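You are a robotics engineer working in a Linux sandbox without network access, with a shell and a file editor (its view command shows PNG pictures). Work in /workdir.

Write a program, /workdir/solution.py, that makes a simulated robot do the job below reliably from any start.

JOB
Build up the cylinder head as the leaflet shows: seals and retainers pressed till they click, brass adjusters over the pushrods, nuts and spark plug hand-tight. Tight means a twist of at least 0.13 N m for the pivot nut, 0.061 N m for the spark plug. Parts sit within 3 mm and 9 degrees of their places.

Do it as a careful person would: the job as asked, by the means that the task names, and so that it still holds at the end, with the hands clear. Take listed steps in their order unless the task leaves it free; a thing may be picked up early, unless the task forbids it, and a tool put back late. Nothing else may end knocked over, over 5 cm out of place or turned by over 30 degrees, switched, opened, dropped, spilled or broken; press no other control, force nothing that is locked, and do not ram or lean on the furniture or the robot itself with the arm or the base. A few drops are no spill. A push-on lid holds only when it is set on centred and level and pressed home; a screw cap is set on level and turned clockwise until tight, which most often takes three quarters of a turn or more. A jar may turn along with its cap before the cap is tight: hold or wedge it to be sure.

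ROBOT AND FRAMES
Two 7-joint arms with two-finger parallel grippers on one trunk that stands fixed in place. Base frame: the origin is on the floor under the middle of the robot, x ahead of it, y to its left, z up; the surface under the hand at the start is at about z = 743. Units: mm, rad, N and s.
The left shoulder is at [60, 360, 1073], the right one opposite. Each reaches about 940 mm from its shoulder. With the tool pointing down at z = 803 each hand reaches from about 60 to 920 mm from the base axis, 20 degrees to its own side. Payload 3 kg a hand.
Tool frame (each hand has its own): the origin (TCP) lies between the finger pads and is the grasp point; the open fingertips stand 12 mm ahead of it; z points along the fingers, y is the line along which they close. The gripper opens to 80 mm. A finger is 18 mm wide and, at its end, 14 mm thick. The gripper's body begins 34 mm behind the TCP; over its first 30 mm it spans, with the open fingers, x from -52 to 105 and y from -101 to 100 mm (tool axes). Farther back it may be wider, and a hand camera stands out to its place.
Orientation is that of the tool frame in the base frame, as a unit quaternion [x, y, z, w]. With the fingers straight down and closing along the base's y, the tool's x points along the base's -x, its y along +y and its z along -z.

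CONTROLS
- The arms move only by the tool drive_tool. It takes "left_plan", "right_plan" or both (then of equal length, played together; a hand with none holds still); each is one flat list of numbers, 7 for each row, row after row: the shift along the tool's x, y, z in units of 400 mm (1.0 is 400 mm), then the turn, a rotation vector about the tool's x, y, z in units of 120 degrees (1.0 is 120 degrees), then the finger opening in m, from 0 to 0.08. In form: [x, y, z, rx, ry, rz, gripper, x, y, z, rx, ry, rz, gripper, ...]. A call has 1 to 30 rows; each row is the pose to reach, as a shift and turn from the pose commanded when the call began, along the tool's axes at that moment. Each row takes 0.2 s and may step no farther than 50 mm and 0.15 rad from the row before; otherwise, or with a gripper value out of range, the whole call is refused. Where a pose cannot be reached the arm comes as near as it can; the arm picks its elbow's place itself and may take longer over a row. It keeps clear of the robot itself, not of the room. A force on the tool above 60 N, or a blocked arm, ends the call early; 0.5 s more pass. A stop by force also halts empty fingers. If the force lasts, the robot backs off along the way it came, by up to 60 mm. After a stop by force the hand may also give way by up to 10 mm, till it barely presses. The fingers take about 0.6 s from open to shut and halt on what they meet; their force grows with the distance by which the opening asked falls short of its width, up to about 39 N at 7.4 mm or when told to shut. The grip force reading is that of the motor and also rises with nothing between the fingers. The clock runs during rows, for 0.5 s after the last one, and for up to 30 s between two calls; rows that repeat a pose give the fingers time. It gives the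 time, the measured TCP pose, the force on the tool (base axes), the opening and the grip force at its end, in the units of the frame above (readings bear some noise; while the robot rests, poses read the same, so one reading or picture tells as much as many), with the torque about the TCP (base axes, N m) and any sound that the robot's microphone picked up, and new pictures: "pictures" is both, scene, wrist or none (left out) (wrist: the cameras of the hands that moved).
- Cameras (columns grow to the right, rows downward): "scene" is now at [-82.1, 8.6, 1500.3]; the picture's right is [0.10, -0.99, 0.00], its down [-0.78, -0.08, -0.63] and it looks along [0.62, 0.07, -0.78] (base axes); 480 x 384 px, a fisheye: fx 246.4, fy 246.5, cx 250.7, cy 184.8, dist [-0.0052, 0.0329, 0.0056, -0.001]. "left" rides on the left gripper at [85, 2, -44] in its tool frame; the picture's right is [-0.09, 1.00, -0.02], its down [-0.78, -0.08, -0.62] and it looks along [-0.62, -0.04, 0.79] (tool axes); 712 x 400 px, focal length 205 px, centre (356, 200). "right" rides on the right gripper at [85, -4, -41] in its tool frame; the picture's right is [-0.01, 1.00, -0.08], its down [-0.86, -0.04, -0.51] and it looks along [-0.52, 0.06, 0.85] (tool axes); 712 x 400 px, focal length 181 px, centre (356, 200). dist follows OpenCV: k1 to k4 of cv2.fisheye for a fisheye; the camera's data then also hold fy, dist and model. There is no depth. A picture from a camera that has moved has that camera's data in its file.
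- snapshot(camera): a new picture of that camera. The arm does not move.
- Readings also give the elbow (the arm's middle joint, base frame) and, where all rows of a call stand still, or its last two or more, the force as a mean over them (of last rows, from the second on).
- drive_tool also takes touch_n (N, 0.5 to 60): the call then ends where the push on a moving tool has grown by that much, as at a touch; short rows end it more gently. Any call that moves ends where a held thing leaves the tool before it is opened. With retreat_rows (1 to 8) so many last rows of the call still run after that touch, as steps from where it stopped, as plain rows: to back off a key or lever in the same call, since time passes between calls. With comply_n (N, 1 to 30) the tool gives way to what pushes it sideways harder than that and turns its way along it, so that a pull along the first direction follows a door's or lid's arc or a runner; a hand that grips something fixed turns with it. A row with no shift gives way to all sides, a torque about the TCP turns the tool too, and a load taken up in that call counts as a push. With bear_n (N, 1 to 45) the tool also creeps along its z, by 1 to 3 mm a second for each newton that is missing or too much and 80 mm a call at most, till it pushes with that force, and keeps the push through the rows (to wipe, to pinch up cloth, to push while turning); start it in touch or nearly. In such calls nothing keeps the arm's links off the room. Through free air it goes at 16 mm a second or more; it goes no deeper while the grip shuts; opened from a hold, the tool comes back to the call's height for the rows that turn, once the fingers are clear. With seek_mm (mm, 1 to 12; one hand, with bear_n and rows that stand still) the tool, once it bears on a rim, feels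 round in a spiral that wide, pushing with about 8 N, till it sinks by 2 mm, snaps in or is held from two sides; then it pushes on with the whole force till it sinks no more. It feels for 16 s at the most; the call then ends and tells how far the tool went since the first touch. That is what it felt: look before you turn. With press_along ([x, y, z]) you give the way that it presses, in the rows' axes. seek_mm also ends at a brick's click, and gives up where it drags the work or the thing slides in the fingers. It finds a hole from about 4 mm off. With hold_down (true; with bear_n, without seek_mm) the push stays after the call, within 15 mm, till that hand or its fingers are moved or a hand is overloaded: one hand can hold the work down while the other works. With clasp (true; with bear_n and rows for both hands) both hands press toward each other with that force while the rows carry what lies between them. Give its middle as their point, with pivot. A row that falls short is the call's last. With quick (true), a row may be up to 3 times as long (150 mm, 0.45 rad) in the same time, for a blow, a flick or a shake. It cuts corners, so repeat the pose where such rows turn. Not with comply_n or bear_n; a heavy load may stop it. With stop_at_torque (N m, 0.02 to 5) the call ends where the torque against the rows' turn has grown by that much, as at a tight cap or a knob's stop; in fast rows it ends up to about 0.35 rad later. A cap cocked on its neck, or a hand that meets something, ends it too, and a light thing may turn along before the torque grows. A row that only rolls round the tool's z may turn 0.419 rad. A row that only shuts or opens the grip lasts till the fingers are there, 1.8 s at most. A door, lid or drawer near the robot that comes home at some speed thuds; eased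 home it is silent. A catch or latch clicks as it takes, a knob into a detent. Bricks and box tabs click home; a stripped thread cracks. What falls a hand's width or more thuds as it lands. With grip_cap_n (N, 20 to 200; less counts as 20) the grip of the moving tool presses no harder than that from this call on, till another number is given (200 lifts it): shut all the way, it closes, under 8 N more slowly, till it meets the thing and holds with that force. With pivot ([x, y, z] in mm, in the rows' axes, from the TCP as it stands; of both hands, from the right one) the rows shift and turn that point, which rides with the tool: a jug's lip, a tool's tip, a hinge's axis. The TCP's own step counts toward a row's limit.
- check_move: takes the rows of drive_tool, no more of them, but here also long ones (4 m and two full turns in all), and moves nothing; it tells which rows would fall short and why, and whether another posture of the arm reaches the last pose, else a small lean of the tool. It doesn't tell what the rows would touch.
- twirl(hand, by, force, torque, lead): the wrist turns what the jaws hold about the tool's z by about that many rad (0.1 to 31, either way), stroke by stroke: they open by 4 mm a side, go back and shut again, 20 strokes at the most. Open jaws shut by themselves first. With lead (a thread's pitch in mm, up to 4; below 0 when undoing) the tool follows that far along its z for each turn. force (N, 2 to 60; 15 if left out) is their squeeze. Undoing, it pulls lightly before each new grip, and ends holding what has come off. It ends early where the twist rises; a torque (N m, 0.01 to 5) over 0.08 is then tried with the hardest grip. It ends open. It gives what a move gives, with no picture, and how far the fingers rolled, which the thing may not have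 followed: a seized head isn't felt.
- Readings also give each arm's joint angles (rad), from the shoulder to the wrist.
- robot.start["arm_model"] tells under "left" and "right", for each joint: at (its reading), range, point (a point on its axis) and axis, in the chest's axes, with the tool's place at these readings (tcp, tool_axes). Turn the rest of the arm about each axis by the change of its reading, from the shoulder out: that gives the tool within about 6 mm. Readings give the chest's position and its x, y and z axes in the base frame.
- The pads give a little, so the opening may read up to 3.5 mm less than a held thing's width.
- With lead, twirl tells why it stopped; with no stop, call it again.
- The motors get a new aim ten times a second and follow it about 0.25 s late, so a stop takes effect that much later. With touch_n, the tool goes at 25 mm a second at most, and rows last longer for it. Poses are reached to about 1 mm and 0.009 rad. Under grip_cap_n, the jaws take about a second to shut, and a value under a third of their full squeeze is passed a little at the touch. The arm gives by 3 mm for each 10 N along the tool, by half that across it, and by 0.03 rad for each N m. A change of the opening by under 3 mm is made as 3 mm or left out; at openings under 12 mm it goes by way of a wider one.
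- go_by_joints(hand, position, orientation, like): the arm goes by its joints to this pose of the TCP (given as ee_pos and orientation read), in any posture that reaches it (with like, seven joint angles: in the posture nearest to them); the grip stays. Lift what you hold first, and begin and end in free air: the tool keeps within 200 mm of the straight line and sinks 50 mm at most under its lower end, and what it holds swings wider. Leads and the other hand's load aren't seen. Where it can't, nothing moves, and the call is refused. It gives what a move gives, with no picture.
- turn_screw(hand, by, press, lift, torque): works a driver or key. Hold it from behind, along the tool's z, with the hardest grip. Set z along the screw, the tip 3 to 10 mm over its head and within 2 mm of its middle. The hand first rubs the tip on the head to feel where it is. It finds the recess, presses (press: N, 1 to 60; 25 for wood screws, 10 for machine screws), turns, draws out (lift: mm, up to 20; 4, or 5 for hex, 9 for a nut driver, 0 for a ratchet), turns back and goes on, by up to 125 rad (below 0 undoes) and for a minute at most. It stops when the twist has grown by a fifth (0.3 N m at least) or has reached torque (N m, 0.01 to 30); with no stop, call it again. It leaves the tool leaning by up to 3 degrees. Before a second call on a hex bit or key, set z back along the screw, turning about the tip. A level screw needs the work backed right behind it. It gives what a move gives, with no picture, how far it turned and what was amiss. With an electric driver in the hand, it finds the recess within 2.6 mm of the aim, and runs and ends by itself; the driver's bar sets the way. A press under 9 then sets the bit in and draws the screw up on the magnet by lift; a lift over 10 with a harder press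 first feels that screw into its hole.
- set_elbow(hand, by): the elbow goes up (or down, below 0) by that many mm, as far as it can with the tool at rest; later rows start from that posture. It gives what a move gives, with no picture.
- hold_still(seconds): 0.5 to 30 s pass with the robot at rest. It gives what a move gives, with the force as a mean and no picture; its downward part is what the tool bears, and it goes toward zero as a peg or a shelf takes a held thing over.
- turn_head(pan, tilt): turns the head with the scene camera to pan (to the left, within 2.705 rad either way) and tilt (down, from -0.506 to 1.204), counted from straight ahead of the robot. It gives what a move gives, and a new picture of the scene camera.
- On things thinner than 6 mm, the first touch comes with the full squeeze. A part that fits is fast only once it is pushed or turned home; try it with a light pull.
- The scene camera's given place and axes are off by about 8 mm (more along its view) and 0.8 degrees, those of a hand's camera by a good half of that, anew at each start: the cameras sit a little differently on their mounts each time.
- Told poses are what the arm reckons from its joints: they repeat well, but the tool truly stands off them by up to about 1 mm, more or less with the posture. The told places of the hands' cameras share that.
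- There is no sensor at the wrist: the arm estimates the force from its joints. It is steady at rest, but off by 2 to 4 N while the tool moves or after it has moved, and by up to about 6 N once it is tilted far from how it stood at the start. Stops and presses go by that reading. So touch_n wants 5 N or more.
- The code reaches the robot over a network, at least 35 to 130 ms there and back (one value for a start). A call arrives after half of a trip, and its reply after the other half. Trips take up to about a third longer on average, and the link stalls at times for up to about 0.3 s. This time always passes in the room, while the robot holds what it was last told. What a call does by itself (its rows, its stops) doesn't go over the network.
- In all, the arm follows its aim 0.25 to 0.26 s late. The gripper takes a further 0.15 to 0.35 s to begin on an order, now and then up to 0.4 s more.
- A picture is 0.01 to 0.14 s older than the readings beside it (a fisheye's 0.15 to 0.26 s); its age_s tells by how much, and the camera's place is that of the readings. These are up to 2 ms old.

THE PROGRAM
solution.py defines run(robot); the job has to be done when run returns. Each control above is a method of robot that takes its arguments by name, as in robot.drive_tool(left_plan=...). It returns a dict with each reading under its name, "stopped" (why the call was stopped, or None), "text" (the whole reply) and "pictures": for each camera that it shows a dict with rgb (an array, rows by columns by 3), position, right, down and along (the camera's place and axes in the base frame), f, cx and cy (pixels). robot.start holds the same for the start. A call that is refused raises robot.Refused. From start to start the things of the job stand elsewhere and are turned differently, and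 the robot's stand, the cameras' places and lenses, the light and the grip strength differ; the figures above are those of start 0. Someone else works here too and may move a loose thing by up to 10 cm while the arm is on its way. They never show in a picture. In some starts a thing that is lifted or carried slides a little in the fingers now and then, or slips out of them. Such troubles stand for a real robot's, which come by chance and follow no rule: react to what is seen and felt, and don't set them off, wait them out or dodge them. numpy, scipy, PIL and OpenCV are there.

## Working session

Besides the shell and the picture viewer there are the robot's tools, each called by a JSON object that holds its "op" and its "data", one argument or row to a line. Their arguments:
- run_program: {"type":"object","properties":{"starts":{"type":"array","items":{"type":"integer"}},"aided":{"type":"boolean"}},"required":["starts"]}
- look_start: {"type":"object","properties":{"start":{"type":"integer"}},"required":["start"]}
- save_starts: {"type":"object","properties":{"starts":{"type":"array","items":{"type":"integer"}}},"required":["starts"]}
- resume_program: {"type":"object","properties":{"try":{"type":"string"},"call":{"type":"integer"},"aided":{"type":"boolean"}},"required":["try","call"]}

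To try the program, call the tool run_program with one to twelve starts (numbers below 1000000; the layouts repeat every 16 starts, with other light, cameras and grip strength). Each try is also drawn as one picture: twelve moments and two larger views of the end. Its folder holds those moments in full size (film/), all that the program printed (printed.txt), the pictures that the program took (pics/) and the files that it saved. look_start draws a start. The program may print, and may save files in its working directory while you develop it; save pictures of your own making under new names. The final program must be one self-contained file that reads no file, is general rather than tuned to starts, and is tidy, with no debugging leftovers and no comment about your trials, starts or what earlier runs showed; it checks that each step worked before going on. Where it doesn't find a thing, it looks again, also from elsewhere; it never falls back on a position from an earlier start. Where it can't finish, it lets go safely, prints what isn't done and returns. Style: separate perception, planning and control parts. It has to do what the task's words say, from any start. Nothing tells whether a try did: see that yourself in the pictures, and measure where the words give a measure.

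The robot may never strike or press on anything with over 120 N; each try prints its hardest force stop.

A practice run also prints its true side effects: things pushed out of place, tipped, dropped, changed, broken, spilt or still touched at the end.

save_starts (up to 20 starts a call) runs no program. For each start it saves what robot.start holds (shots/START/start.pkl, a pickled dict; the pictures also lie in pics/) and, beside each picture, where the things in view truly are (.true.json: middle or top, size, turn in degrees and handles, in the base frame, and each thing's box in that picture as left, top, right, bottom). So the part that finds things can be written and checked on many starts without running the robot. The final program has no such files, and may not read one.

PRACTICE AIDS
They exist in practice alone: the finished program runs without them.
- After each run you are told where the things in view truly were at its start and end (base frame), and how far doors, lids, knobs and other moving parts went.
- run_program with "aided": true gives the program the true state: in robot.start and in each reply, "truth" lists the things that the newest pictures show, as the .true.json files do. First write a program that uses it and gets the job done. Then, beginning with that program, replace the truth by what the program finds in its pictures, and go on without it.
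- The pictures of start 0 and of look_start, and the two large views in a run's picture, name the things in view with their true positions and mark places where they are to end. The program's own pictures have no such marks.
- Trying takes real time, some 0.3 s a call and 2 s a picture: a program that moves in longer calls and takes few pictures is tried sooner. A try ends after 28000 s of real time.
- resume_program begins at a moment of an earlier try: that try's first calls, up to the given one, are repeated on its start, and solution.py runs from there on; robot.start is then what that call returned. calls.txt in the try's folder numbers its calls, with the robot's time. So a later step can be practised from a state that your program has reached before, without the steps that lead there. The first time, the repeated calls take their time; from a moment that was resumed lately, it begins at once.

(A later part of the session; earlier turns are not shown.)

```bash
cd /workdir && cat src/e_parts.py src/e_sight.py
```

```text
# ======================================================================================
# Perception: loose parts
# ======================================================================================

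# Mean and spread of (brightness, red over green, blue over green), as logarithms against the table's.
LOOKS = {
    "table": ((0, 0, 0), (0.09, 0.03, 0.03)),
    "shade": ((-0.35, 0, 0), (0.3, 0.04, 0.05)),
    "wood": ((-0.5, 0.32, -0.15), (0.35, 0.09, 0.1)),
    "metal": ((-0.12, 0.06, 0.06), (0.4, 0.05, 0.05)),
    "black": ((-0.9, 0.08, 0.09), (0.35, 0.06, 0.06)),
    "brass": ((-0.25, 0.28, -0.48), (0.45, 0.1, 0.22)),
    "green": ((-0.9, -0.38, -0.2), (0.4, 0.18, 0.11)),
    "dull green": ((-0.7, -0.16, -0.08), (0.35, 0.07, 0.06)),
    "blue": ((-0.75, -0.17, 0.43), (0.45, 0.11, 0.16)),
    "white": ((0.32, 0.1, 0.07), (0.22, 0.05, 0.05)),
}
ON_SIDE = turn(Y * np.pi / 2) @ turn(Z * np.pi / 2)


@dataclass(eq=False)
class Part:
    kind: str
    body: Body

    @property
    def middle(self):
        return self.body.place(middle_of(self.kind))

    @property
    def shell(self):
        return self.body.place(shell_of(self.kind))

    @property
    def lying(self):
        return abs(self.body.pose.R[2, 2]) < 0.5

    def carried(self, pose):
        """The part moved by a pose; this also takes a held part between tool and base frame."""
        return Part(self.kind, replace(self.body, pose=pose @ self.body.pose))


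@cache
def shell_of(kind):
    return np.concatenate([solid.shell(5) for solid in SHAPES[kind]])


def middle_of(kind):
    return Z * shell_of(kind)[:, 2].max() / 2


def resting(kind, spot, axes, scale):
    """The part with these axes, resting on the level of spot with its middle above it."""
    offset = axes @ middle_of(kind) * [1, 1, 0] + Z * (shell_of(kind) @ axes[2]).min()
    return Body(SHAPES[kind], Pose(spot - offset * scale, axes), scale)


def come_to_rest(part, level):
    """The part after it has been let go just over a level: on the face that was most nearly down."""
    axes = part.body.pose.R
    up = max(np.r_[axes.T, -axes.T], key=lambda axis: axis[2])
    axes = turn(unit(np.cross(up, Z)) * np.arccos(min(up[2], 1))) @ axes
    return Part(part.kind, resting(part.kind, [*part.middle[:2], level], axes, part.body.scale))


class Colours:
    """Per pixel and paint, the evidence that a view shows that paint rather than bare ground: 0 to 200."""

    def __init__(self, view, fixed, table):
        self.view, drawn = view, view.render(fixed, 2)
        self.on_table = view.free & (drawn == 0)
        self.on_wood = view.free & (drawn == PAINTS.index("wood"))
        self.on_wood &= cv2.dilate(np.uint8(drawn > PAINTS.index("wood")), None) == 0
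        red, green, blue = view.light()
        look = np.dstack([(red + green + blue) / 3, red - green, blue - green])
        ground = self.on_table & (view.render([table]) > 0)
        look -= np.median(look[ground][::5], 0) if ground.any() else 0
        self.bare = self.on_table & (norm(look[..., 1:], axis=2) < 0.06)
        look[..., 0] -= smooth_fill(look[..., 0], self.bare)
        look[..., 1:] /= np.maximum(norm(look[..., 1:], axis=2, keepdims=True) / 0.52, 1)
        fits = {name: likelihood(look, *LOOKS[name]) for name in LOOKS}
        if self.on_wood.any():
            fits["wood"] += likelihood(look, np.median(look[self.on_wood], 0), (0.35, 0.06, 0.05))
        fits["metal"] += 0.25 * fits["shade"]  # it mirrors the table
        fits["brass"] += 0.6 * (look[..., 0] > 0.1)  # glare
        fits["green"] += 0.5 * fits["dull green"]
        usual = fits["table"] + 0.25 * fits["shade"] + self.on_wood * fits["wood"] + 0.6
        self.evidence = np.dstack([np.uint8(100.5 + 50 * np.clip(np.log((fits[p] + 0.15) / usual), -2, 2)) for p in PAINTS])

    def known(self, on_board):
        return (self.on_table | self.on_wood) if on_board else self.on_table

    def match(self, body):
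        """Summed evidence over the pixels that a body would cover, and their number."""
        drawn = self.view.render([body])
        rows, columns = np.nonzero((drawn > 0) & self.known(True))
        values = np.maximum(self.evidence[rows, columns, drawn[rows, columns]] / 100 - 1, -0.5)
        values = values[self.on_table[rows, columns] | (values > 0)]
        return np.array([values.sum(), len(values)])


def likelihood(look, mean, spread):
    off = (look - np.float32(mean)) / np.float32(spread)
    return np.exp(-0.5 * np.einsum("ijk,ijk->ij", off, off)) / np.float32(15.75 * np.prod(spread))


def smooth_fill(values, known):
    """A smooth surface through the known values."""
    small = cv2.resize(np.dstack([values * known, np.float32(known)]), None, fx=0.25, fy=0.25,
                       interpolation=cv2.INTER_AREA)
    total, weight = cv2.split(cv2.GaussianBlur(small, (0, 0), 3) + 0.03 * cv2.GaussianBlur(small, (0, 0), 15))
    return cv2.resize(total / (weight + 1e-4), values.shape[::-1])


PLAN_STEP = 2.0


def plan_view(colours, spots, on_board):
    """The views' evidence, averaged over a level grid of points."""
    total, weights = 0.0, 0.02
    for c in colours:
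        pixels, depth = c.view.project(spots), c.view.camera().local(spots)[..., 2]
        weight = sample(np.pad(np.float32(c.known(on_board))[1:-1, 1:-1], 1), pixels)
        weight *= np.float32((depth > 20) * (300 / np.maximum(depth, 200)) ** 3)
        total = total + weight[..., None] * (sample(c.evidence, pixels) / np.float32(100) - 1)
        weights = weights + weight
    return total / weights[..., None]


def stencil(body):
    """The paints of a body near the origin as seen from above, and a band of ground round it."""
    reach = norm(body.hull[:, :2], axis=1).max() + 14
    ground = grid(span(reach, PLAN_STEP), span(reach, PLAN_STEP), -1.0)
    entries = body.entries(1e5 * Z, ground.reshape(-1, 3)) - 1e-8 * np.arange(len(body.solids))[:, None]
    paints = np.array([PAINTS.index(s.paint) for s in body.solids])[entries.argmin(0)]
    paints = np.where(entries.min(0) < 1, paints, 0).reshape(ground.shape[:2])
    away = ndimage.distance_transform_edt(paints == 0) * PLAN_STEP
    return paints, (away > 7) & (away < 13)


def likely_places(plan, spots, frame, kind, axes, scale, count):
    """Bodies of a kind, resting with the given axes turned any way, that suit a plan view."""
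    round_about = kind != "rocker" and axes[2, 2] > 0.9
    yaws = [0.0] if round_about else rad(np.arange(0, 360, 15))
    anything = np.maximum(plan[..., PAINTS.index("metal"):].max(2), 0)
    layers, scores = cv2.split(plan), []
    for yaw in yaws:
        paints, band = stencil(resting(kind, np.zeros(3), turn(Z * yaw) @ axes, scale))
        areas = {p: int((paints == p).sum()) ** 0.5 for p in np.unique(paints)[1:]}
        inside = sum(cv2.filter2D(layers[p], -1, np.float32(paints == p) / a) for p, a in areas.items())
        scores.append(inside / sum(areas.values()) - cv2.filter2D(anything, -1, np.float32(band) / band.sum()))
    best, turns = np.max(scores, 0), np.argmax(scores, 0)
    peaks = np.argwhere((best == ndimage.maximum_filter(best, 9)) & (best > 0.05))
    peaks = sorted(map(tuple, peaks), key=lambda i: -best[i])[:count]
    return [resting(kind, spots[i], frame @ turn(Z * yaws[turns[i]]) @ axes, scale) for i in peaks]


def nearest_views(views, body, others, count):
    merit = [v.sees(body.hull, others).mean() ** 2 / max(v.camera().local(body.pose.p)[2], 50) for v in views]
    return [views[i] for i in np.argsort(merit)[::-1][:count] if merit[i] > 0.2 * max(merit)]


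def pin_down(views, kind, guess, others, slack=5.5):
    """Edge support and exact place of a part that is known to about slack mm."""
    upright = guess.pose.R[2, 2] > 0.9
    turns = rad([-20, 0, 20]) if kind == "nut" and upright else [0.0]
    play = 0.16 if kind in ("nut", "rocker") or not upright else 0.0
    moves = lattice(span(slack, 0.7), span(slack, 0.7), (0,), span(play, 0.04))
    _, body = best_scored(search_edges(views, adjusted(guess, np.array([0, 0, 0, a])), moves, others) for a in turns)
    return refit(views, body, (1.5, 1.5, 0.4, play / 2 + 1e-4), (2, 1.5), others)


def overlaps(kind, body, others):
    points = body.place(shell_of(kind))
    return any(other.distance(points).min() < -2.5 for other in others)


def appraisals(colours, kind, guess, others, slack=5.5):
    """(edge support, colour evidence, part) after a guess has been fitted; a rocker is tried both ways round."""
    near = nearest_views([c.view for c in colours], guess, others, 5)
    middle = Pose(guess.place(middle_of(kind)))
    for flip in (0, np.pi)[:bool(near) * (2 if kind == "rocker" else 1)]:
        turned = replace(guess, pose=middle.turned(Z * flip) @ middle.inverse() @ guess.pose)
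        support, body = pin_down(near, kind, turned, others, slack)
        total, area = sum(c.match(body) for c in colours if c.view in near)
        yield support, total / (area + 5), Part(kind, body)


def rated(colours, kind, guess, others):
    """How convincing a guess is, and the part fitted to it."""
    results = [(0.0, None)]
    if not overlaps(kind, replace(guess, scale=0.6 * guess.scale), others):
        results += [(min(support - 0.2, 0.35) * min(colour, 0.8), part)
                    for support, colour, part in appraisals(colours, kind, guess, others)
                    if support > 0.3 and not overlaps(kind, part.body, others)]
    return best_scored(results)


def find_table(colours, head):
    """The table top round the head, as far as the views show it."""
    frame = Pose(head.place([0, 0, -DECK_HEIGHT]), head.pose.R)
    ground = grid(span(420, 6), span(660, 6), 0)
    bare = plan_view(colours, frame.apply(ground), False)[..., 0] > -0.45
    labels, _ = ndimage.label(ndimage.binary_opening(bare, iterations=3))
    main = labels == np.argmax(np.append(np.bincount(labels.ravel())[1:], 0)) + 1
    if main.sum() < 500:
        return None
    rim = cv2.approxPolyDP(cv2.convexHull(np.float32(ground[main][:, :2])), 5, True)
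    return Body([Prism(rim[:, 0], -1, 0)], frame)


class Finder:
    """Finds parts that rest on the table or on the head's board, in a set of views."""

    CONVINCING = 0.04

    def __init__(self, colours, bench, middle, reach):
        self.colours, self.bench, self.plans = colours, bench, {}
        head = bench.head
        ground = grid(span(reach[0], PLAN_STEP), span(reach[1], PLAN_STEP), 0) @ head.pose.R.T
        self.surfaces = {False: ground + [*middle[:2], bench.level]}
        if (abs(head.local(middle)[:2]) < np.add(reach, (75, 130))).all():
            board = grid(span(86, PLAN_STEP), span(128, PLAN_STEP), 0) @ head.pose.R.T
            self.surfaces[True] = board + head.place([0, -16, BOARD_TOP])

    def guesses(self, kind, axes):
        head = self.bench.head
        rise = 4 * round((resting(kind, np.zeros(3), axes, 1.0).place(middle_of(kind))[2] + 1) / 4)
        for on_board, spots in self.surfaces.items():
            if (on_board, rise) not in self.plans:
                self.plans[on_board, rise] = plan_view(self.colours, spots + Z * rise, on_board)
            plan = self.plans[on_board, rise]
            for guess in likely_places(plan, spots, head.pose.R, kind, axes, head.scale, 3 if on_board else 12):
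                if self.bench.overhang(guess.place(middle_of(kind)), on_board) < 8:
                    yield guess

    def find(self, kind, count, taken, rests):
        """Up to count parts of a kind that are not among those already taken."""
        others = self.bench.fixed + [part.body for part in taken]
        results = [rated(self.colours, kind, g, others) for axes in rests for g in self.guesses(kind, axes)]
        found = []
        for merit, part in sorted(results, key=lambda result: -result[0]):
            if merit > self.CONVINCING and all(norm(part.middle - p.middle) > 12 for p in found):
                found.append(part)
        return found[:count]


def find_standing_rods(views, bench, middle, reach):
    """Pushrods that stand upright near middle, the clearest first."""
    scale, axes = bench.head.scale, bench.rack.pose.R
    stem = Body([Round(3, 36, 86, edges="s")], Pose([*middle[:2], bench.level + 4]), scale)
    moves = lattice(span(reach[0], 0.8), span(reach[1], 0.8), axes=axes)
    traces = [Trace(view, stem, 8, [bench.head]) for view in views]
    scores = sum(t.scores(stem, moves) for t in traces) / (sum(len(t.points) for t in traces) + 10)
    rods = []
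    for _ in range(4):
        move = moves[scores.argmax()]
        guess = replace(adjusted(stem, move), solids=SHAPES["pushrod"])
        support, body = refit(nearest_views(views, guess, bench.fixed, 6), guess, (1, 1, 2), (2, 1.5), bench.fixed)
        rods += [Part("pushrod", body)] * int(support > 0.4)
        scores[norm(moves - move, axis=1) < 16] = -1
    return rods


@dataclass
class Bench:
    """What is known of the work place."""

    head: Body
    rack: Body
    leaflet: Body
    table: Body = None
    loose: list = field(default_factory=list)
    fitted: list = field(default_factory=list)

    @property
    def fixed(self):
        return [self.head, self.rack, self.leaflet]

    @property
    def level(self):
        return self.head.place([0, 0, -DECK_HEIGHT])[2]

    def overhang(self, point, on_board=False):
        """How far a point lies outside the rim of the board or the table."""
        base = self.head if on_board else self.table
        return base.solids[0].side_distance(base.local(point)[None, :2])[0]

    def obstacles(self, but=None):
        return self.fixed + [part.body for part in self.loose + self.fitted if part is not but]

    def colours(self, views):
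        near = Body([box(-200, 260, -400, 400, -1, 0)], self.head.pose.at_height(self.level))
        known = self.fixed + [part.body for part in self.fitted]
        return [Colours(view, known, self.table or near) for view in views]


# ======================================================================================
# Perception: taking stock, and close looks
# ======================================================================================

LARGEST_FIRST = ("plug", "rocker", "spring", "retainer", "seal", "nut", "pushrod")


def find_bench(views, guess):
    """The fixed things and the table, or None; this also corrects the cameras' mounts."""
    for hand in HANDS:
        own = [view for view in views if view.hand == hand]
        own[0].fix[:3] = mount_shift(own)
    support, head = calibrate(views, search_head(views, guess)[1])
    if support < 0.35:
        return None
    bench = Bench(head, find_rack(views[2::2], head)[1], find_leaflet(views, head)[1])
    bench.table = find_table(bench.colours(views), head)
    return bench if bench.table else None


def rests_of(kind, tumbled):
    """The axes with which a kind of part may be resting."""
    if kind in ("plug", "pushrod"):
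        return [ON_SIDE]
    if kind == "rocker" and tumbled:
        return [np.eye(3), turn(X * np.pi / 2), turn(-X * np.pi / 2), turn(-Y * 0.12) @ turn(X * np.pi)]
    return [np.eye(3), ON_SIDE] if tumbled and kind != "retainer" else [np.eye(3)]


def find_parts(views, bench, kinds, middle, reach, tumbled=False):
    """Parts of the listed kinds round middle that the bench does not know yet."""
    finder, found = Finder(bench.colours(views), bench, middle, reach), []
    if "pushrod" in kinds:
        rods = find_standing_rods(views, bench, bench.rack.pose.p, (45, 120))
        found = [r for r in rods if all(norm(r.middle - p.middle) > 12 for p in bench.loose)][:kinds.count("pushrod")]
    for kind in LARGEST_FIRST:
        count = kinds.count(kind) - sum(part.kind == kind for part in found)
        found += finder.find(kind, count, bench.loose + found, rests_of(kind, tumbled)) if count else []
    return found


def sighted(view, part, bench):
    """A loose part's exact place in a close view, or None if it is not there."""
    others = bench.obstacles(but=part)
    if part.kind == "pushrod" and not part.lying:
        support, body = pin_down([view], part.kind, part.body, others, 3.5)
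        return Part(part.kind, body) if support > 0.3 else None
    colours = bench.colours([view])
    results = [(support + colour / 4 - slack / 100, found) for slack in (5.5, 14)
               for support, colour, found in appraisals(colours, part.kind, part.body, others, slack)]
    return best_scored([(0.32, None), *results])[1]


def head_in_view(view, bench, *screens):
    """The head's place as one close view has it, which takes in the errors of the arm's present posture."""
    return refit([view], bench.head, (1, 1, 1), (2, 1.5), [part.body for part in (*bench.fitted, *screens)])[1]


def seen_on_head(view, bench, home):
    """The part that was fitted last, as it really sits at or over its home; None if it does not show."""
    head = head_in_view(view, bench)
    others, error = [head] + [part.body for part in bench.fitted[:-1]], head.pose.p - bench.head.pose.p
    turns = {"nut": (0, -20, 20), "plug": (0, -20, 20), "rocker": (0, -9, 9, -18, 18)}.get(home.kind, (0,))
    results = [(0.38, None)]
    for rise, degrees in itertools.product((0, 3, 6, 9, 12), turns):
        guess = adjusted(home.body, np.append(error + Z * rise, rad(degrees)))
        support, body = refit([view], guess, (0.4, 0.4, 1, 0.1), (3, 1.5), others)
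        if Trace(view, body, 2, others).shown > 0.25:
            results.append((support - 0.04 * (rise > 0), Part(home.kind, adjusted(body, -error))))
    return best_scored(results)[1]


def slid(held, values):
    """A held part shifted by values[:3] and swung by values[3] about the line between the pads."""
    return held.carried(Pose(6 * Z + values[:3], turn(Y * values[3])) @ Pose(-6 * Z))


def fit_held(view, held, prior, reaches):
    fit = fit_edges(lambda values: [(view, slid(held, values).carried(view.tool).body, None, ())], prior, reaches)
    return fit.support[0], slid(held, fit.values)


def squeezed(view, part):
    """A resting part, in the tool frame, after the pads have shut on it and so squared it up."""
    across, axes = view.tool.R[:, 1], part.body.pose.R
    long_axis = axes[:, 0 if part.kind == "rocker" else 2]
    skew = wrap(heading(across) - heading(long_axis), np.pi / 2) * (part.kind == "rocker" or part.lying)
    centre = part.middle - across * view.tool.local(part.middle)[1]
    held = part.carried(view.tool.inverse() @ Pose(centre, turn(Z * skew)) @ Pose(-part.middle))
    return fit_held(view, held, (0.8, 0.4, 0.05, 1e-4), (2, 1.5))[1]


def after_carrying(view, held):
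    """The held part as it now lies between the pads; the same object if it has not slid."""
    support, _ = fit_held(view, held, (0.5, 0.3, 0.05, 1e-4), (2, 1.5))
    if support > 0.38:
        return held
    moves = lattice(span(9, 0.7), (0,), span(8, 0.7) + 5, axes=view.tool.R)
    swung = (slid(held, np.array([0, 0, 0, swing])).carried(view.tool) for swing in span(0.375, 0.075))
    _, body = best_scored(search_edges([view], part.body, moves) for part in swung)
    better, moved = fit_held(view, Part(held.kind, body).carried(view.tool.inverse()), (0.8, 0.3, 0.8, 0.04), (2, 1.5))
    return moved if better > support + 0.18 else held
```

```bash
cd /workdir && cat src/f_reach.py src/g_plan.py src/i_crew.py
```

```text
# ======================================================================================
# Planning: stances and reach
# ======================================================================================

SIDE = {"left": 1, "right": -1}
SHOULDER = {hand: np.array([60.0, 360.0 * side, 1073.0]) for hand, side in SIDE.items()}
WRIST_BACK, WRIST_OFFSET, FULL_STRETCH = 207.0, 88.0, 708.0
YAW_MIDDLE, YAW_PLAY = rad(45), rad(155)


def attitude(yaw, tilt):
    return turn(Z * yaw) @ turn(Y * tilt) @ DOWN


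@dataclass(frozen=True)
class Stance:
    """A pose of a hand whose fingers close along a level line.

    At yaw 0 the camera is on the robot's side; a positive tilt raises the camera.
    """

    p: np.ndarray
    yaw: float
    tilt: float = 0.0

    @cached_property
    def pose(self):
        return Pose(self.p, attitude(self.yaw, self.tilt))

    def moved(self, by):
        return replace(self, p=self.p + by)

    def at_height(self, z):
        return self.moved(Z * (z - self.p[2]))

    def toward(self, other, share):
        return Stance(self.p + share * (other.p - self.p),
                      self.yaw + share * (other.yaw - self.yaw),
                      self.tilt + share * (other.tilt - self.tilt))

    def angle_to(self, other):
        return np.hypot(other.yaw - self.yaw, other.tilt - self.tilt)


def easy_yaw(hand, p):
    """The yaw at which the wrist's last joint is in the middle of its range."""
    return heading(p - SHOULDER[hand]) - SIDE[hand] * YAW_MIDDLE


def stance_for(hand, p, yaw, tilt=0.0):
    """The stance with its yaw counted so that the wrist gets there within its range."""
    middle = easy_yaw(hand, p)
    return Stance(np.asarray(p, float), middle + wrap(yaw - middle), tilt)


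def stance_of(hand, pose, roll):
    """The stance of a measured pose, with its yaw counted as the wrist's last joint is wound."""
    wound = easy_yaw(hand, pose.p) + SIDE[hand] * (roll + YAW_MIDDLE)
    yaw = wound + wrap(heading(pose.R[:, 1]) - np.pi / 2 - wound)
    along = turn(-Z * yaw) @ pose.R[:, 2]
    return Stance(pose.p, yaw, np.arctan2(-along[0], -along[2]))


def wrist_of(hand, pose):
    along = pose.R[:, 2]
    flange = pose.p - WRIST_BACK * along
    inward = SHOULDER[hand] - flange
    return flange + WRIST_OFFSET * unit(inward - along * (inward @ along))


def stretch(hand, stance):
    return norm(wrist_of(hand, stance.pose) - SHOULDER[hand])


def in_reach(hand, stance, slack=0.0):
    twist = abs(stance.yaw - easy_yaw(hand, stance.p))
    return twist < YAW_PLAY + slack / 100 and 205 - slack < stretch(hand, stance) < FULL_STRETCH + slack


def brought_in_reach(hand, stance):
    outward = unit((stance.p - SHOULDER[hand]) * [1, 1, 0])
    while stretch(hand, stance) > FULL_STRETCH - 25:
        stance = stance.moved(-10 * outward)
    while stretch(hand, stance) < 240:
        stance = stance.moved(10 * outward)
    return stance


def rest_stance(hand):
    return Stance(np.array([330.0, 540.0 * SIDE[hand], 1110.0]), 0.0)


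def survey_stances(hand, head):
    """Stances from which a hand sees its side of the table, and the head from several sides."""
    side, table = SIDE[hand], head.pose.at_height(TABLE_GUESS).p
    looks = [(-190, 300, 240, 0), (50, 330, 310, 0), (40, 120, 310, -90),
             (-100, 90, 240, -45), (-180, 40, 240, 0), (-90, -70, 240, 35)]
    return [brought_in_reach(hand, stance_for(hand, table + head.pose.R @ [x, side * y, z],
                                              heading(head.pose.R[:, 0]) + side * rad(yaw)))
            for x, y, z, yaw in looks]


# ======================================================================================
# Planning: room and routes
# ======================================================================================

SNUG, TIGHT, ROOMY, WIDE = 1, 2, 6, 16
LOW_CARRY = 45.0


class Relief:
    """The height of whatever stands highest, on a millimetre grid over the bench."""

    HALF = np.array([520, 760])

    def __init__(self, bench, but=None):
        self.frame, self.level, self.grown = bench.head.pose.at_height(0), bench.level, {}
        self.heights = np.full(2 * self.HALF, self.level, np.float32)
        for body in bench.obstacles(but):
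            xs, ys = (np.arange(cells.min() - 1, cells.max() + 2) for cells in self.cells(body.hull))
            ground = self.frame.apply(grid(xs - self.HALF[0], ys - self.HALF[1], self.level))
            entry = body.entries(body.pose.at_height(self.level + 1e5).p, ground.reshape(-1, 3)).min(0)
            tops = self.level + 1e5 * (1 - np.minimum(entry, 1)).reshape(len(xs), len(ys))
            self.heights[np.ix_(xs, ys)] = np.maximum(self.heights[np.ix_(xs, ys)], tops)

    def cells(self, points):
        cells = np.rint(self.frame.local(points)[:, :2]).astype(int) + self.HALF
        return tuple(np.clip(cells, 1, 2 * self.HALF - 2).T)

    def headroom(self, points, margin):
        """How far the points could sink before one comes on anything within margin beside it."""
        if margin not in self.grown:
            self.grown[margin] = cv2.dilate(self.heights, np.ones((2 * margin + 1,) * 2, np.uint8))
        return (points[:, 2] - self.grown[margin][self.cells(points)]).min()


@cache
def finger_points(opening):
    """Points on the fingers, but for their very tips, which may come down to the ground."""
    return np.concatenate([solid.shell(4.5) for solid in fingers(opening, FINGER_TIP - 3)])


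def hand_points(camera):
    """Points on the palm, the wrist and the camera with its stalk, in the tool frame."""
    case = camera.apply(CAMERA_CASE.shell(6))
    stalk = np.linspace((35, 0, -92), case.mean(0), 12)[:, None] + 9 * np.r_[np.eye(3), -np.eye(3)]
    shells = [s.shell(6) for s in PALM] + [s.shell(14) for s in WRIST]
    return np.concatenate([case, stalk.reshape(-1, 3), *shells])


def steps_along(way, length=14.0, angle=0.12):
    """Stances along a way, with both its ends."""
    return [way[0]] + [a.toward(b, share) for a, b in zip(way, way[1:])
                       for share in shares(max(norm(b.p - a.p) / length, a.angle_to(b) / angle), 1.0)[1:]]


class Room:
    """Tells how much room a hand and its load have on the bench as it is, but for one part."""

    FOREARM = Round(70, -75, 0).shell(20)

    def __init__(self, bench, cameras, but=None):
        self.relief = Relief(bench, but)
        self.bodies = {hand: hand_points(camera) for hand, camera in cameras.items()}

    def headrooms(self, hand, stance, opening, margin, held=None):
        pose = stance.pose
        yield self.relief.headroom(pose.apply(finger_points(round(opening))), margin)
        for thinning in (23, 1):
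            yield self.relief.headroom(pose.apply(self.bodies[hand][::thinning]), margin) - min(margin, ROOMY)
        yield self.relief.headroom(wrist_of(hand, pose) + self.FOREARM, WIDE)
        if held:
            yield self.relief.headroom(pose.apply(held.shell), margin)

    def admits(self, hand, stance, opening, margin, rise=0.0, held=None):
        """Whether the hand can come straight down to a stance from rise above it."""
        return (all(room >= 0 for room in self.headrooms(hand, stance, opening, margin, held))
                and in_reach(hand, stance) and in_reach(hand, stance.moved(Z * rise)))

    def safe_height(self, hand, stance, opening, held):
        """The lowest height at which the hand may travel through the place of a stance."""
        lowest = stance.pose.apply(held.shell if held else [Z * FINGER_TIP])[:, 2].min()
        spare = min(self.headrooms(hand, stance, opening, WIDE, held)) - WIDE
        return stance.p[2] - min(spare, lowest - self.relief.level - LOW_CARRY)

    def routes(self, hand, a, b, opening, held):
        middle = a.toward(b, 0.5)
        inward = unit((SHOULDER[hand] - middle.p) * [1, 1, 0])
        for detour in [[]] + [[middle.moved(by * inward)] for by in (110, 220, -110)]:
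            path = steps_along([a, *detour, b])
            heights = np.array([self.safe_height(hand, s, opening, held) for s in path])
            low, top = max(a.p[2], heights[0] + 2), heights.max()
            start = path[max(np.argmax(heights > low) - 2, 0)] if held and not detour else a
            way = [a.at_height(low), start.at_height(low)] * (start is not a)
            way += [start.at_height(max(low, top))] + [s.at_height(max(s.p[2], top)) for s in (*detour, b)]
            yield [*way, b]

    def route(self, hand, a, b, opening, held=None):
        """Stances from a up, across and down to b, as well in reach as can be. A load stays low while it can."""
        tried = []
        for way in self.routes(hand, a, b, opening, held):
            tried.append((-sum(not in_reach(hand, s, slack=8) for s in steps_along(way)), way))
            if tried[-1][0] == 0:
                break
        return best_scored(tried)[1]


# ======================================================================================
# Control: getting about and looking round
# ======================================================================================

TRANSIT_HEIGHT = 1075.0


class Impasse(Exception):
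    """The job cannot be taken any further."""


class Crew:
    """Moves the two arms over the bench, one at a time, and finds out what is where."""

    def __init__(self, robot):
        self.arms = {hand: Arm(robot, hand) for hand in HANDS}
        self.arm = self.arms["left"]
        self.bench = None
        self.tour_shifts = itertools.cycle([(0, 0, 0), (60, 0, 0), (0, 90, 0), (0, -90, 0), (-50, 0, 0)])

    @property
    def cameras(self):
        return {hand: arm.mount @ Pose(arm.fix[:3]) for hand, arm in self.arms.items()}

    def planner(self, part=None):
        return Planner(self.bench, self.cameras, part, self.arm.hand)

    def use(self, hand):
        """Make a hand the working one, with the other out of its way."""
        for arm in self.arms.values():
            if arm.hand != hand and norm(arm.stance.p - rest_stance(arm.hand).p) > 20:
                self.arm = arm
                self.travel(rest_stance(arm.hand))
        self.arm = self.arms[hand]
        return self.arm

    def travel(self, goal, opening=None, picture=False):
        arm = self.arm
        if self.bench is None:
            way = [arm.stance.at_height(TRANSIT_HEIGHT), goal.at_height(TRANSIT_HEIGHT), goal]
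        else:
            widest = max(arm.opening, opening or 0)
            way = Room(self.bench, self.cameras).route(arm.hand, arm.stance, goal, widest, arm.held)
        arm.go(*way, opening=opening, picture=picture)
        if not arm.held:
            arm.raise_elbow()

    def look(self, stance, opening=None):
        self.travel(stance, opening, picture=True)
        return self.arm.view()

    def rise(self):
        """Lift the hand straight up, clear of everything near it."""
        arm = self.arm
        height = Room(self.bench, self.cameras).safe_height(arm.hand, arm.stance, 80, arm.held)
        arm.go(arm.stance.at_height(max(height, arm.stance.p[2])), stride=25)

    def first_followable(self, options):
        """The first (grasp, stance, ...) for which the robot confirms that it can get to both."""
        room, refusals = Room(self.bench, self.cameras), Counter()
        for option in itertools.islice(options, 200):
            grasp, stance = option[:2]
            key = grasp.hand, round(4 * grasp.stance.yaw), round(4 * stance.yaw)
            if refusals[key] < 2 and refusals.total() < 30:
                arm = self.use(grasp.hand)
                way = room.route(arm.hand, arm.stance, grasp.stance, grasp.opening)
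                if arm.can_follow(way + room.route(arm.hand, grasp.stance, stance, grasp.opening, grasp.held)):
                    return option
                refusals[key] += 1
        return None

    def tour(self, head):
        """Views of the whole table from both hands, from other places each time."""
        views, shift = [], head.pose.R @ next(self.tour_shifts)
        for hand in sorted(HANDS, key=lambda h: h != self.arm.hand):
            arm = self.use(hand)
            for index, stance in enumerate(survey_stances(hand, adjusted(head, shift))):
                (arm.go if index and not self.bench else self.travel)(stance, opening=80, picture=True)
                views.append(arm.view())
        return views

    def overviews(self):
        """Pairs of views from high up: first from where the hands are, then from elsewhere."""
        yield [arm.view() for arm in self.arms.values()]
        for x, y in ((430, 60), (430, 300), (600, 160)):
            yield [self.look(Stance(np.array([x, y * SIDE[self.use(hand).hand], TRANSIT_HEIGHT]), 0.0), 80)
                   for hand in HANDS]

    def survey(self, kinds):
        for views in self.overviews():
            guess = find_head(views)
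            if guess:
                views += self.tour(guess)
                self.bench = find_bench(views, guess)
            if self.bench:
                self.bench.loose = find_parts(views, self.bench, kinds, self.bench.head.pose.p, (300, 520))
                return
        raise Impasse("the cylinder head was not found")

    def search(self, kinds, near=None):
        """Look for missing parts round the place where one was last seen, then all over the table."""
        bench = self.bench
        if near is not None:
            hand = min(HANDS, key=lambda h: norm(near - SHOULDER[h]) - 120 * (h == self.arm.hand))
            self.use(hand)
            views = [self.look(stance, 80) for stance in self.planner().search_stances(hand, near)]
            found = find_parts(views, bench, kinds, near, (170, 170), tumbled=True)
            bench.loose += found
            if found:
                return
        bench.loose += find_parts(self.tour(bench.head), bench, kinds, bench.head.pose.p, (320, 540), tumbled=True)
```

```bash
cd /workdir && cat src/h_arm.py src/b_models.py; cat dev/lib.py dev/mk.sh dev/ed.py
```

```text
# ======================================================================================
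# Control: one arm
# ======================================================================================

TOUCH = 7.0


class Setback(Exception):
    """A step went wrong in a way that a fresh look and another try may mend."""


def eased_rows(a, b, stride):
    """Stances from a to b, no more than stride apart, that start and end gently."""
    needed = max(norm(b.p - a.p) / stride, a.angle_to(b) / 0.135)
    if needed < 1e-3:
        return []
    for count in itertools.count(1):
        steps = np.minimum(np.minimum(np.arange(count) + 1, count - np.arange(count)), 3) / 3
        steps = np.maximum(steps, min(1, 2 / stride))
        if steps.sum() >= needed:
            return [a.toward(b, share) for share in np.cumsum(steps) / steps.sum()]


class Arm:
    """Drives a hand through stances; keeps track of the pose last commanded and of what it holds."""

    def __init__(self, robot, hand):
        self.robot, self.hand = robot, hand
        self.reply = robot.start
        self.asked = self.opening
        self.held, self.held_width = None, 0.0
        self.clicks = 0
        self.fix = np.zeros(6)
        self.mounts = []
        self.accept_pose()

    def reading(self, name):
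        return self.reply[f"{self.hand}_{name}"]

    @property
    def pose(self):
        axes = Rotation.from_quat(self.reading("orientation")).as_matrix()
        return Pose(self.reading("ee_pos"), axes)

    @property
    def measured(self):
        return stance_of(self.hand, self.pose, self.reading("joint angles")[6])

    @property
    def opening(self):
        return min(float(self.reading("opening")), 80.0)

    @property
    def force(self):
        return np.array(self.reading("ft_force"), float)

    @property
    def lost_its_load(self):
        return self.held is not None and self.opening < min(self.held_width - 3, 0.6 * self.held_width)

    @property
    def mount(self):
        """The camera's told place in the tool frame."""
        axes = Rotation.from_matrix([m.R for m in self.mounts]).mean().as_matrix()
        return Pose(np.mean([m.p for m in self.mounts], 0), axes)

    def accept_pose(self):
        """Take the measured pose for the commanded one, after a call that moved by itself."""
        self.aim, self.stance = self.pose, self.measured

    def note(self, reply):
        self.reply = reply
        self.clicks += any(sound in str(reply.get("heard")) for sound in ("snap", "click"))

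    def plan_for(self, stances):
        numbers = []
        for stance in stances:
            step = self.aim.inverse() @ stance.pose
            numbers += [*(step.p / 400), *(turn_vector(step.R) / rad(120)), self.asked / 1000]
        return {f"{self.hand}_plan": [float(n) for n in numbers]}

    def can_follow(self, way):
        rows = steps_along([self.stance, *way], 600, 1.3)[1:]
        try:
            return "every row is in reach" in self.robot.check_move(**self.plan_for(rows[:30]))["text"]
        except self.robot.Refused:
            return False

    def rows_along(self, way, stride):
        return [row for a, b in zip((self.stance, *way), way) for row in eased_rows(a, b, stride)] or [way[-1]]

    def play(self, rows, picture=False, **options):
        self.note(self.robot.drive_tool(**self.plan_for(rows), pictures="wrist" if picture else "none", **options))
        stopped, reached = self.reply["stopped"], self.pose.p
        if stopped and "row's line" not in stopped:
            self.accept_pose()
        else:
            ends = steps_along([self.stance, *rows], 0.2) if stopped else rows[-1:]
            self.stance = min(ends, key=lambda stance: norm(stance.p - reached))
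            self.aim = self.stance.pose
        if self.lost_its_load:
            raise Setback(f"the {self.held.kind} slipped out of the fingers")
        return stopped

    def drive(self, rows, opening=None, picture=False, **options):
        """Play any number of rows; gives why they were stopped, or None."""
        self.asked = self.asked if opening is None else opening
        while rows:
            batch = list(itertools.takewhile(lambda row: self.stance.angle_to(row) < 3, rows[:30]))
            rows = rows[len(batch):]
            if self.play(batch, picture and not rows, **options):
                break
        return self.reply["stopped"]

    def go(self, *way, stride=45, opening=None, picture=False):
        """Move through free air."""
        stopped = self.drive(self.rows_along(way, stride) + [way[-1]] * picture, opening, picture)
        miss = way[-1].pose.inverse() @ self.pose
        if norm(self.force) < 2 * TOUCH:
            self.aim = self.aim.toward(self.pose, 1.0 if norm(miss.p) > 2.5 else 0.3)
        if stopped or norm(miss.p) > 10 or norm(turn_vector(miss.R)) > 0.1:
            self.stance = self.measured
            raise Setback(f"a move fell short ({stopped})")

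    def feel(self, *way, stride=4, picture=False):
        """Move slowly till something is touched; gives the distance that is left."""
        self.drive(self.rows_along(way, stride), picture=picture, touch_n=TOUCH)
        return norm(way[-1].p - self.pose.p)

    def insert(self, height, near):
        """Lower the held part, feeling round for its stem or bore; gives whether it came near the height."""
        for width in (3, 5, 0):
            self.feel(self.stance.at_height(height - 4), stride=3)
            if self.pose.p[2] - height < near:
                return True
            if width:
                down = [float(n) for n in -self.aim.R[2]]
                outcome = self.drive([self.stance] * 8, bear_n=9, seek_mm=width, press_along=down)
                near += 1.5 * ("held from two sides" in str(outcome))
                self.accept_pose()
        return False

    def press(self, limit, depth):
        """Push down, giving way sideways, till a click, the limit of force or the depth; then ease off."""
        clicks, floor = self.clicks, self.stance.moved(-Z * depth)
        self.feel(floor, stride=3)
        idle = self.force
        for _ in range(22):
            if self.clicks > clicks or self.force[2] > limit or self.pose.p[2] < floor.p[2]:
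                break
            step = min(3.0, (limit + 3 - self.force[2]) / 4.5)
            if self.play([self.stance.moved((self.force - idle) * [0.1, 0.1, 0] - Z * step)]):
                break
        self.play([replace(self.stance, p=self.pose.p + Z * rise) for rise in (-2, 0, 0)])

    def twirl(self, by, torque, lead):
        """Screw in what stands between the fingers; gives the turn made and whether it came tight."""
        self.note(self.robot.twirl(hand=self.hand, by=float(by), force=60, torque=torque, lead=float(lead)))
        self.asked = self.opening
        self.accept_pose()
        return abs(float(self.reply.get("fingers rolled", 0))), "torque asked" in str(self.reply["stopped"])

    def shut(self):
        self.drive([self.stance] * 2, opening=0.0, picture=True)
        self.held_width = self.opening

    def release(self, opening):
        self.held = None
        if norm(self.pose.p - self.aim.p) > 1.5:
            self.play([replace(self.stance, p=self.pose.p)])
        self.drive([self.stance] * 2, opening=min(opening, 80.0))

    def raise_elbow(self):
        """Keep the arm from drifting, move by move, into a twisted posture."""
        if abs(self.reading("joint angles")[2]) > 0.4:
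            with suppress(self.robot.Refused):
                self.note(self.robot.set_elbow(hand=self.hand, by=250))
                self.accept_pose()

    def view(self):
        """The hand camera's picture of the present moment."""
        if self.hand not in (self.reply.get("pictures") or {}):
            self.reply = {**self.reply, "pictures": self.robot.snapshot(camera=self.hand)["pictures"]}
        picture = self.reply["pictures"][self.hand]
        self.mounts.append(self.pose.inverse() @ told_camera(picture))
        return View(self.hand, picture, self.mount, self.fix, self.opening)


# ======================================================================================
# Models: nominal shapes in mm. The kit's size at hand is measured as one scale factor.
# ======================================================================================

# Head frame: origin on the deck between the studs, x toward the pushrods, z up.
DECK_HEIGHT = 82.6
BOARD_TOP = -64.2
SIDES = (22.0, -22.0)
VALVE_X, PUSHROD_X, PLUG_Y = -26.0, 26.0, -76.0
VALVE_TOP, STUD_TOP, GUIDE_TOP, BOSS_TOP = 39.3, 58.5, 5.5, -0.7

FINGER_TIP = 12.0
PAINTS = ("table", "wood", "metal", "black", "brass", "green", "blue", "white")


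def head_solids():
    solids = [
        box(-74.8, 74.8, -130.4, 98.2, -DECK_HEIGHT + 0.5, BOARD_TOP, paint="wood"),
        box(-47, 47, -51, 51, BOARD_TOP, 0, edges=""),
        box(-62.2, 62.2, -50.6, 67.9, BOARD_TOP + 8, -13.4, edges="t"),
        box(-22.5, 22.5, -94, -50, BOARD_TOP, -20.9, edges=""),
        Round(14.8, -20.9, BOSS_TOP, (0, PLUG_Y), rings=(7.4,), edges="ts"),
    ]
    for y in SIDES:
        valve, stud, guide = (VALVE_X, y), (0, y), (PUSHROD_X, y)
        solids += [
            Round(6.25, 0, 2.8, valve, paint="brass"),
            Round(4.15, 2.8, 26, valve, edges="s"),
            Round(2.7, 26, VALVE_TOP - 0.3, valve, edges="ts"),
            hexagon(10.7, 0, 2.8, stud, edges="b", paint="black"),
            Round(4.73, 2.8, 40, stud, edges="ts", paint="black"),
            Round(2.88, 40, STUD_TOP - 0.5, stud, edges="ts", paint="black"),
            Round(7.45, 0, GUIDE_TOP, guide),
            hexagon(12, 0, 5.3, (1.5 * y, 0), paint="black"),
        ]
    screws = itertools.product((-63.1, 63.1), (-119.2, 87))
    return solids + [Round(3.85, BOARD_TOP, BOARD_TOP + 0.8, at, edges="t") for at in screws]


HEAD = head_solids()

# Rack frame: origin on the table under the block's middle, y along the block.
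RACK = [
    box(-18, 18, -75, 75, 2, 32, edges="ts", paint="wood"),
    box(-18, 18, -88, 88, 0, 2, edges="t", paint="wood"),
    Round(7.6, 31.5, 32, (0, -52), edges="t", paint="black"),
]

# Leaflet frame: origin in the middle of its front foot, x to the rear, y up, z along the foot.
LEAFLET = [Prism([(0, 0), (182, 0), (146, 250), (144, 250)], -198, 198)]
LEAFLET_FACE = [Prism([(0, 0), (1, 0), (145, 250), (144, 250)], -198, 198)]
LEAFLET_FOOT = [Prism([(0, 0), (1, 0), (0.5, 0.5)], -150, 150, edges="s")]

# Part frames: origin in the middle of the underside as fitted, z up; a rocker's adjuster at +x.
SHAPES = {
    "seal": [Round(6.2, 0, 10.7, rings=(4.4,), paint="green")],
    "spring": [Round(10.25, 0, 26.3, rings=(7.3,), paint="blue")],
    "retainer": [Round(10.75, 0, 8.2, rings=(3.1,), paint="brass")],
    "pushrod": [Round(3, 0, 89.5, edges="ts")],
    "rocker": [
        box(-22, 33, -8, 8, 0, 11, paint="black"),
        Prism([(-33, -4.3), (-22, -8), (-22, 8), (-33, 4.3)], 3, 11, paint="black"),
        Round(4, 10.5, 11, edges="t", paint="black"),
        hexagon(9, 11, 15, (26, 0), paint="brass"),
        Round(2, 15, 18, (26, 0), edges="", paint="brass"),
    ],
    "nut": [hexagon(13.8, 0, 12.8), Round(3.35, 12.3, 12.8, edges="t", paint="black")],
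    "plug": [
        Round(7, 0, 12, edges="bs", paint="black"),
        Round(10.3, 12, 20, edges="bs"),
        hexagon(20.6, 20, 30),
        Round(6.5, 30, 61, edges="ts", paint="white"),
        Round(2.9, 61, 70, edges="ts"),
    ],
}


def finger_pads(opening):
    """The dark pads and their white backs, in the tool frame."""
    h = opening / 2
    return [box(-8.75, 8.75, k * (h + a), k * (h + b), -6, 9.5)
            for k in (-1, 1) for a, b in ((0, 9.2), (9.2, 14.3))]


def fingers(opening, tip=FINGER_TIP):
    h = opening / 2
    pieces = ((9, 0, 14.3, -6.5, tip), (10, 8, 21, -15, -6), (11, 11, 27, -35, -15))
    return [box(-w, w, k * (h + a), k * (h + b), z0, z1) for k in (-1, 1) for w, a, b, z0, z1 in pieces]


def hand_screen(opening):
    """What of the hand its own camera has in front of it."""
    return [box(-24, 24, -101, 101, -100, -34), *fingers(opening, 10)]


PALM = [box(-18, 18, -101, 101, -42, -34), box(-20.5, 20.5, -102, 102, -52, -42),
        box(-23, 23, -103, 103, -110, -52), Round(27, -80, -62), Round(32, -110, -80),
        box(-52, -20, -18, 18, -84, -44)]
CAMERA_CASE = box(-15, 15, -14, 14, -28, -2)
WRIST = [Round(46, -120, -110), box(-46, 46, -86, 86, -175, -120), Round(56, -262, -175)]


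import glob,pickle,json,os,sys,time
for _f in sorted(glob.glob('/workdir/src/*.py')): exec(compile(open(_f).read(),_f,'exec'))
from util import load,montage,truth
np.set_printoptions(suppress=True,linewidth=170,precision=3)
def overlay(view,bodies,zoom=4,others=(),pad=12,size=None):
    T=[Trace(view,b,2,others) for b in bodies]
    px=np.concatenate([t.pixels for t in T])
    if not len(px): px=view.project(bodies[0].pose.p[None])
    lo=np.clip(px.min(0)-pad,0,view.size-10).astype(int);hi=np.clip(px.max(0)+pad,lo+8,view.size).astype(int)
    if size: zoom=size/max(hi-lo)
    im=cv2.resize(view.rgb[lo[1]:hi[1],lo[0]:hi[0]],None,fx=zoom,fy=zoom,interpolation=cv2.INTER_CUBIC)
    for t in T:
        m,w=t.match(np.zeros(len(t.pixels)),0.6)
        for p,ww in zip(t.pixels,w):
            q=((p-lo+.5)*zoom-.5)
            cv2.circle(im,(int(q[0]*16),int(q[1]*16)),14,(0,255,255) if ww>.4 else (255,0,0),-1,cv2.LINE_AA,4)
    return np.ascontiguousarray(im[::-1,::-1])
def mkview(r,h,fix,mount=None):
    tool=Pose(r[h+'_ee_pos'],Rotation.from_quat(r[h+'_orientation']).as_matrix())
    if mount is None: mount=tool.inverse()@told_camera(r['pictures'][h])
    return View(h,r['pictures'][h],mount,fix,r[h+'_opening'])
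def meanmount(rs,h):
    ms=[Pose(r[h+'_ee_pos'],Rotation.from_quat(r[h+'_orientation']).as_matrix()).inverse()@told_camera(r['pictures'][h]) for r in rs]
    return Pose(np.mean([m.p for m in ms],0),Rotation.from_matrix([m.R for m in ms]).mean().as_matrix())
def surveys():
    return {int(f.split('_start')[1].split('/')[0]):f for f in sorted(glob.glob('/workdir/runs/*/survey.pkl'))}
def load_survey(s):
    st,log,p,R,sc=load(surveys()[s]); fx={h:np.zeros(6) for h in HANDS}
    log=[(h,st) for h in HANDS]+log
    M={h:meanmount([r for k,r in log if k==h],h) for h in HANDS}
    return [mkview(r,h,fx[h],M[h]) for h,r in log],Body(HEAD,Pose(p,R),sc)
KIND={'pivot nut':'nut','pushrod':'pushrod','rocker arm':'rocker','spark plug':'plug','spring retainer':'retainer','stem seal':'seal','valve spring':'spring','leaflet':'leaflet'}
def truth_all(s):
    out=[]
    for k in (s%16,s%16+16,s%16+32):
        for t in truth(k):
            if not any(o['name']==t['name'] and norm(np.subtract(o['centre'],t['centre']))<12 for o in out): out.append(t)
    for t in out: t['kind']=KIND[t['name']]
    return out
def load_cal(s):
    V,_=load_survey(s); p,R,sc,fx=load(f'/tmp/cal{s}.pkl')
    for v,f in zip(V,fx): v.fix[:]=f
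    return V,Body(HEAD,Pose(p,R),sc)
def load_scene(s):
    V,h=load_cal(s); r,l=[Body(S,Pose(p,R),sc) for S,(p,R,sc) in zip((RACK,LEAFLET),load(f'/tmp/fix{s}.pkl'))]
    return V,h,r,l
EXTRA={4:[('stem seal',[754,-51,747],61)]}
def true_bodies(s,h):
    out=[];tz=h.place([0,0,-DECK_HEIGHT])[2]; T=truth_all(s); z0=np.median([t['foot_top_z'][0] for t in T])
    T+=[dict(kind=KIND[n],centre=c,yaw=y,foot_top_z=[z0,0]) for n,c,y in EXTRA.get(s%16,[])]
    for t in T:
        k=t['kind'];c=np.array(t['centre'],float);R=turn(Z*rad(t['yaw']+90)); up=t['foot_top_z'][0]-z0; c[2]=tz+(up if up>2.5 else 0)
        if k=='leaflet': continue
        if k=='plug': R=turn(Z*rad(t['yaw']))@turn(Y*np.pi/2)@turn(Z*np.pi/2); c=c+Z*10.3*h.scale-R[:,2]*35*h.scale
        out.append((k,Body(SHAPES[k],Pose(c,R),h.scale)))
    return out
def rundir(tag):
    return sorted(glob.glob(f'/workdir/runs/*_start{tag}' if '_' not in str(tag) else f'/workdir/runs/{tag}'))[-1]
class Replay:
    class Refused(Exception): pass
    class End(BaseException): pass
    def __init__(s,tag,until=1e9):
        s.dir=rundir(tag); s.log=load(s.dir+'/log.pkl'); s.n=0; s.until=until; s.files={(n,c):f for c in ('left','right','scene') for n,f in zip([n for n,e in enumerate(s.log) if not isinstance(e[2],str) and c in e[2]['pictures']],sorted(glob.glob(f'{s.dir}/pics/*_{c}.png')))}; s.start=s.reply(0)
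    def reply(s,n):
        r=s.log[n][2]
        if isinstance(r,str): raise s.Refused(r)
        return {**r,'pictures':{c:{**p,'rgb':cv2.imread(s.files[n,c])[:,:,::-1]} for c,p in r['pictures'].items()}}
    def __getattr__(s,name):
        def call(**kw):
            s.n+=1
            if s.n>=len(s.log) or s.n>s.until or s.log[s.n][0]!=name: raise s.End(s.n,name)
            return s.reply(s.n)
        return call

def replay(tag,until=1e9,**spies):
    R=Replay(tag,until); import types; M=types.ModuleType('old'); sys.modules['old']=M; G=M.__dict__; src='/workdir/solution.py' if os.environ.get('NEW') else R.dir+'/solution.py'; exec(compile(open(src).read(),src,'exec'),G); R.G=G
    def spy(name,fn):
        own,attr=name.split('__',1) if '__' in name else ('',name); own=G[own] if own else M; old=getattr(own,attr)
        def new(*a,**k):
            r=old(*a,**k); fn(R,r,*a,**k); return r
        setattr(own,attr,new)
    for k,f in spies.items(): spy(k,f)
    try: G['_run'](R)
    except R.End as e: pass
    return R
def true_near(R,p,n=None):
    T=R.log[n or R.n][2].get('truth',[]); return min(T,key=lambda t:norm(np.subtract(t['centre'],p))) if T else None
def port(o,G=None):
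    """Objects of a replayed program as objects of the present source."""
    n=type(o).__name__
    if n=='Pose': return Pose(o.p,o.R)
    if n=='Body':
        S=next((globals()[k] for k in ('HEAD','RACK','LEAFLET') if o.solids is G[k]),None) or next((SHAPES[k] for k in SHAPES if o.solids is G['SHAPES'][k]),None) or [Prism(o.solids[0].corners,-1,0)]
        return Body(S,port(o.pose),o.scale)
    if n=='Part': return Part(o.kind,port(o.body,G))
    if n=='Bench': return Bench(*[port(getattr(o,k),G) for k in ('head','rack','leaflet','table','loose','fitted')])
    if n=='list': return [port(x,G) for x in o]
    if n=='dict': return {k:port(x,G) for k,x in o.items()}
    return o
def state_at(tag,n):
    import io,contextlib
    S={}
    with contextlib.redirect_stdout(io.StringIO()): R=replay(tag,n,Crew____init__=lambda R,r,crew,*a:S.update(crew=crew))
    return port(S['crew'].bench,R.G),port(S['crew'].cameras)
def plan_picture(bench,marks=(),zoom=1.2):
    r=Relief(bench); im=cv2.applyColorMap(np.uint8(np.clip(np.sqrt((r.heights-r.level).clip(0)/260)*255,0,255)),cv2.COLORMAP_VIRIDIS)[:,:,::-1].copy()
    c=r.cells(bench.table.place(np.c_[bench.table.solids[0].corners,np.zeros(len(bench.table.solids[0].corners))])); cv2.polylines(im,[np.int32(np.c_[c[1],c[0]])],True,(255,255,255))
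    for pts,col in marks:
        for x,y in zip(*r.cells(np.atleast_2d(pts))): cv2.circle(im,(int(y),int(x)),2,col,-1)
    return cv2.resize(im[220:900,200:1320][::-1,::-1],None,fx=zoom,fy=zoom)
def events(what):
    for f in sorted(glob.glob('/workdir/keep/ev_*.pkl')):
        for e in load(f):
            if e['what']==what: yield e
def fullview(d): return View(**{**d,'picture':{**d['picture'],'rgb':cv2.imdecode(d['picture']['rgb'],1)}})
#!/bin/bash
cd /workdir; cat src/*.py > solution.py; for f in "$@"; do cat dev/$f.py >> solution.py; done; python3 -m py_compile solution.py; rm -rf __pycache__
def sub(p,*pairs):
    p='/workdir/src/'+p if '/' not in p else p; s=open(p).read()
    for a,b in pairs:
        if isinstance(a,tuple):
            i=s.index(a[0]); j=s.index(a[1],i) if a[1] else len(s); s=s[:i]+b+s[j:]
        else:
            assert a in s,a; s=s.replace(a,b,1)
    open(p,'w').write(s)
```

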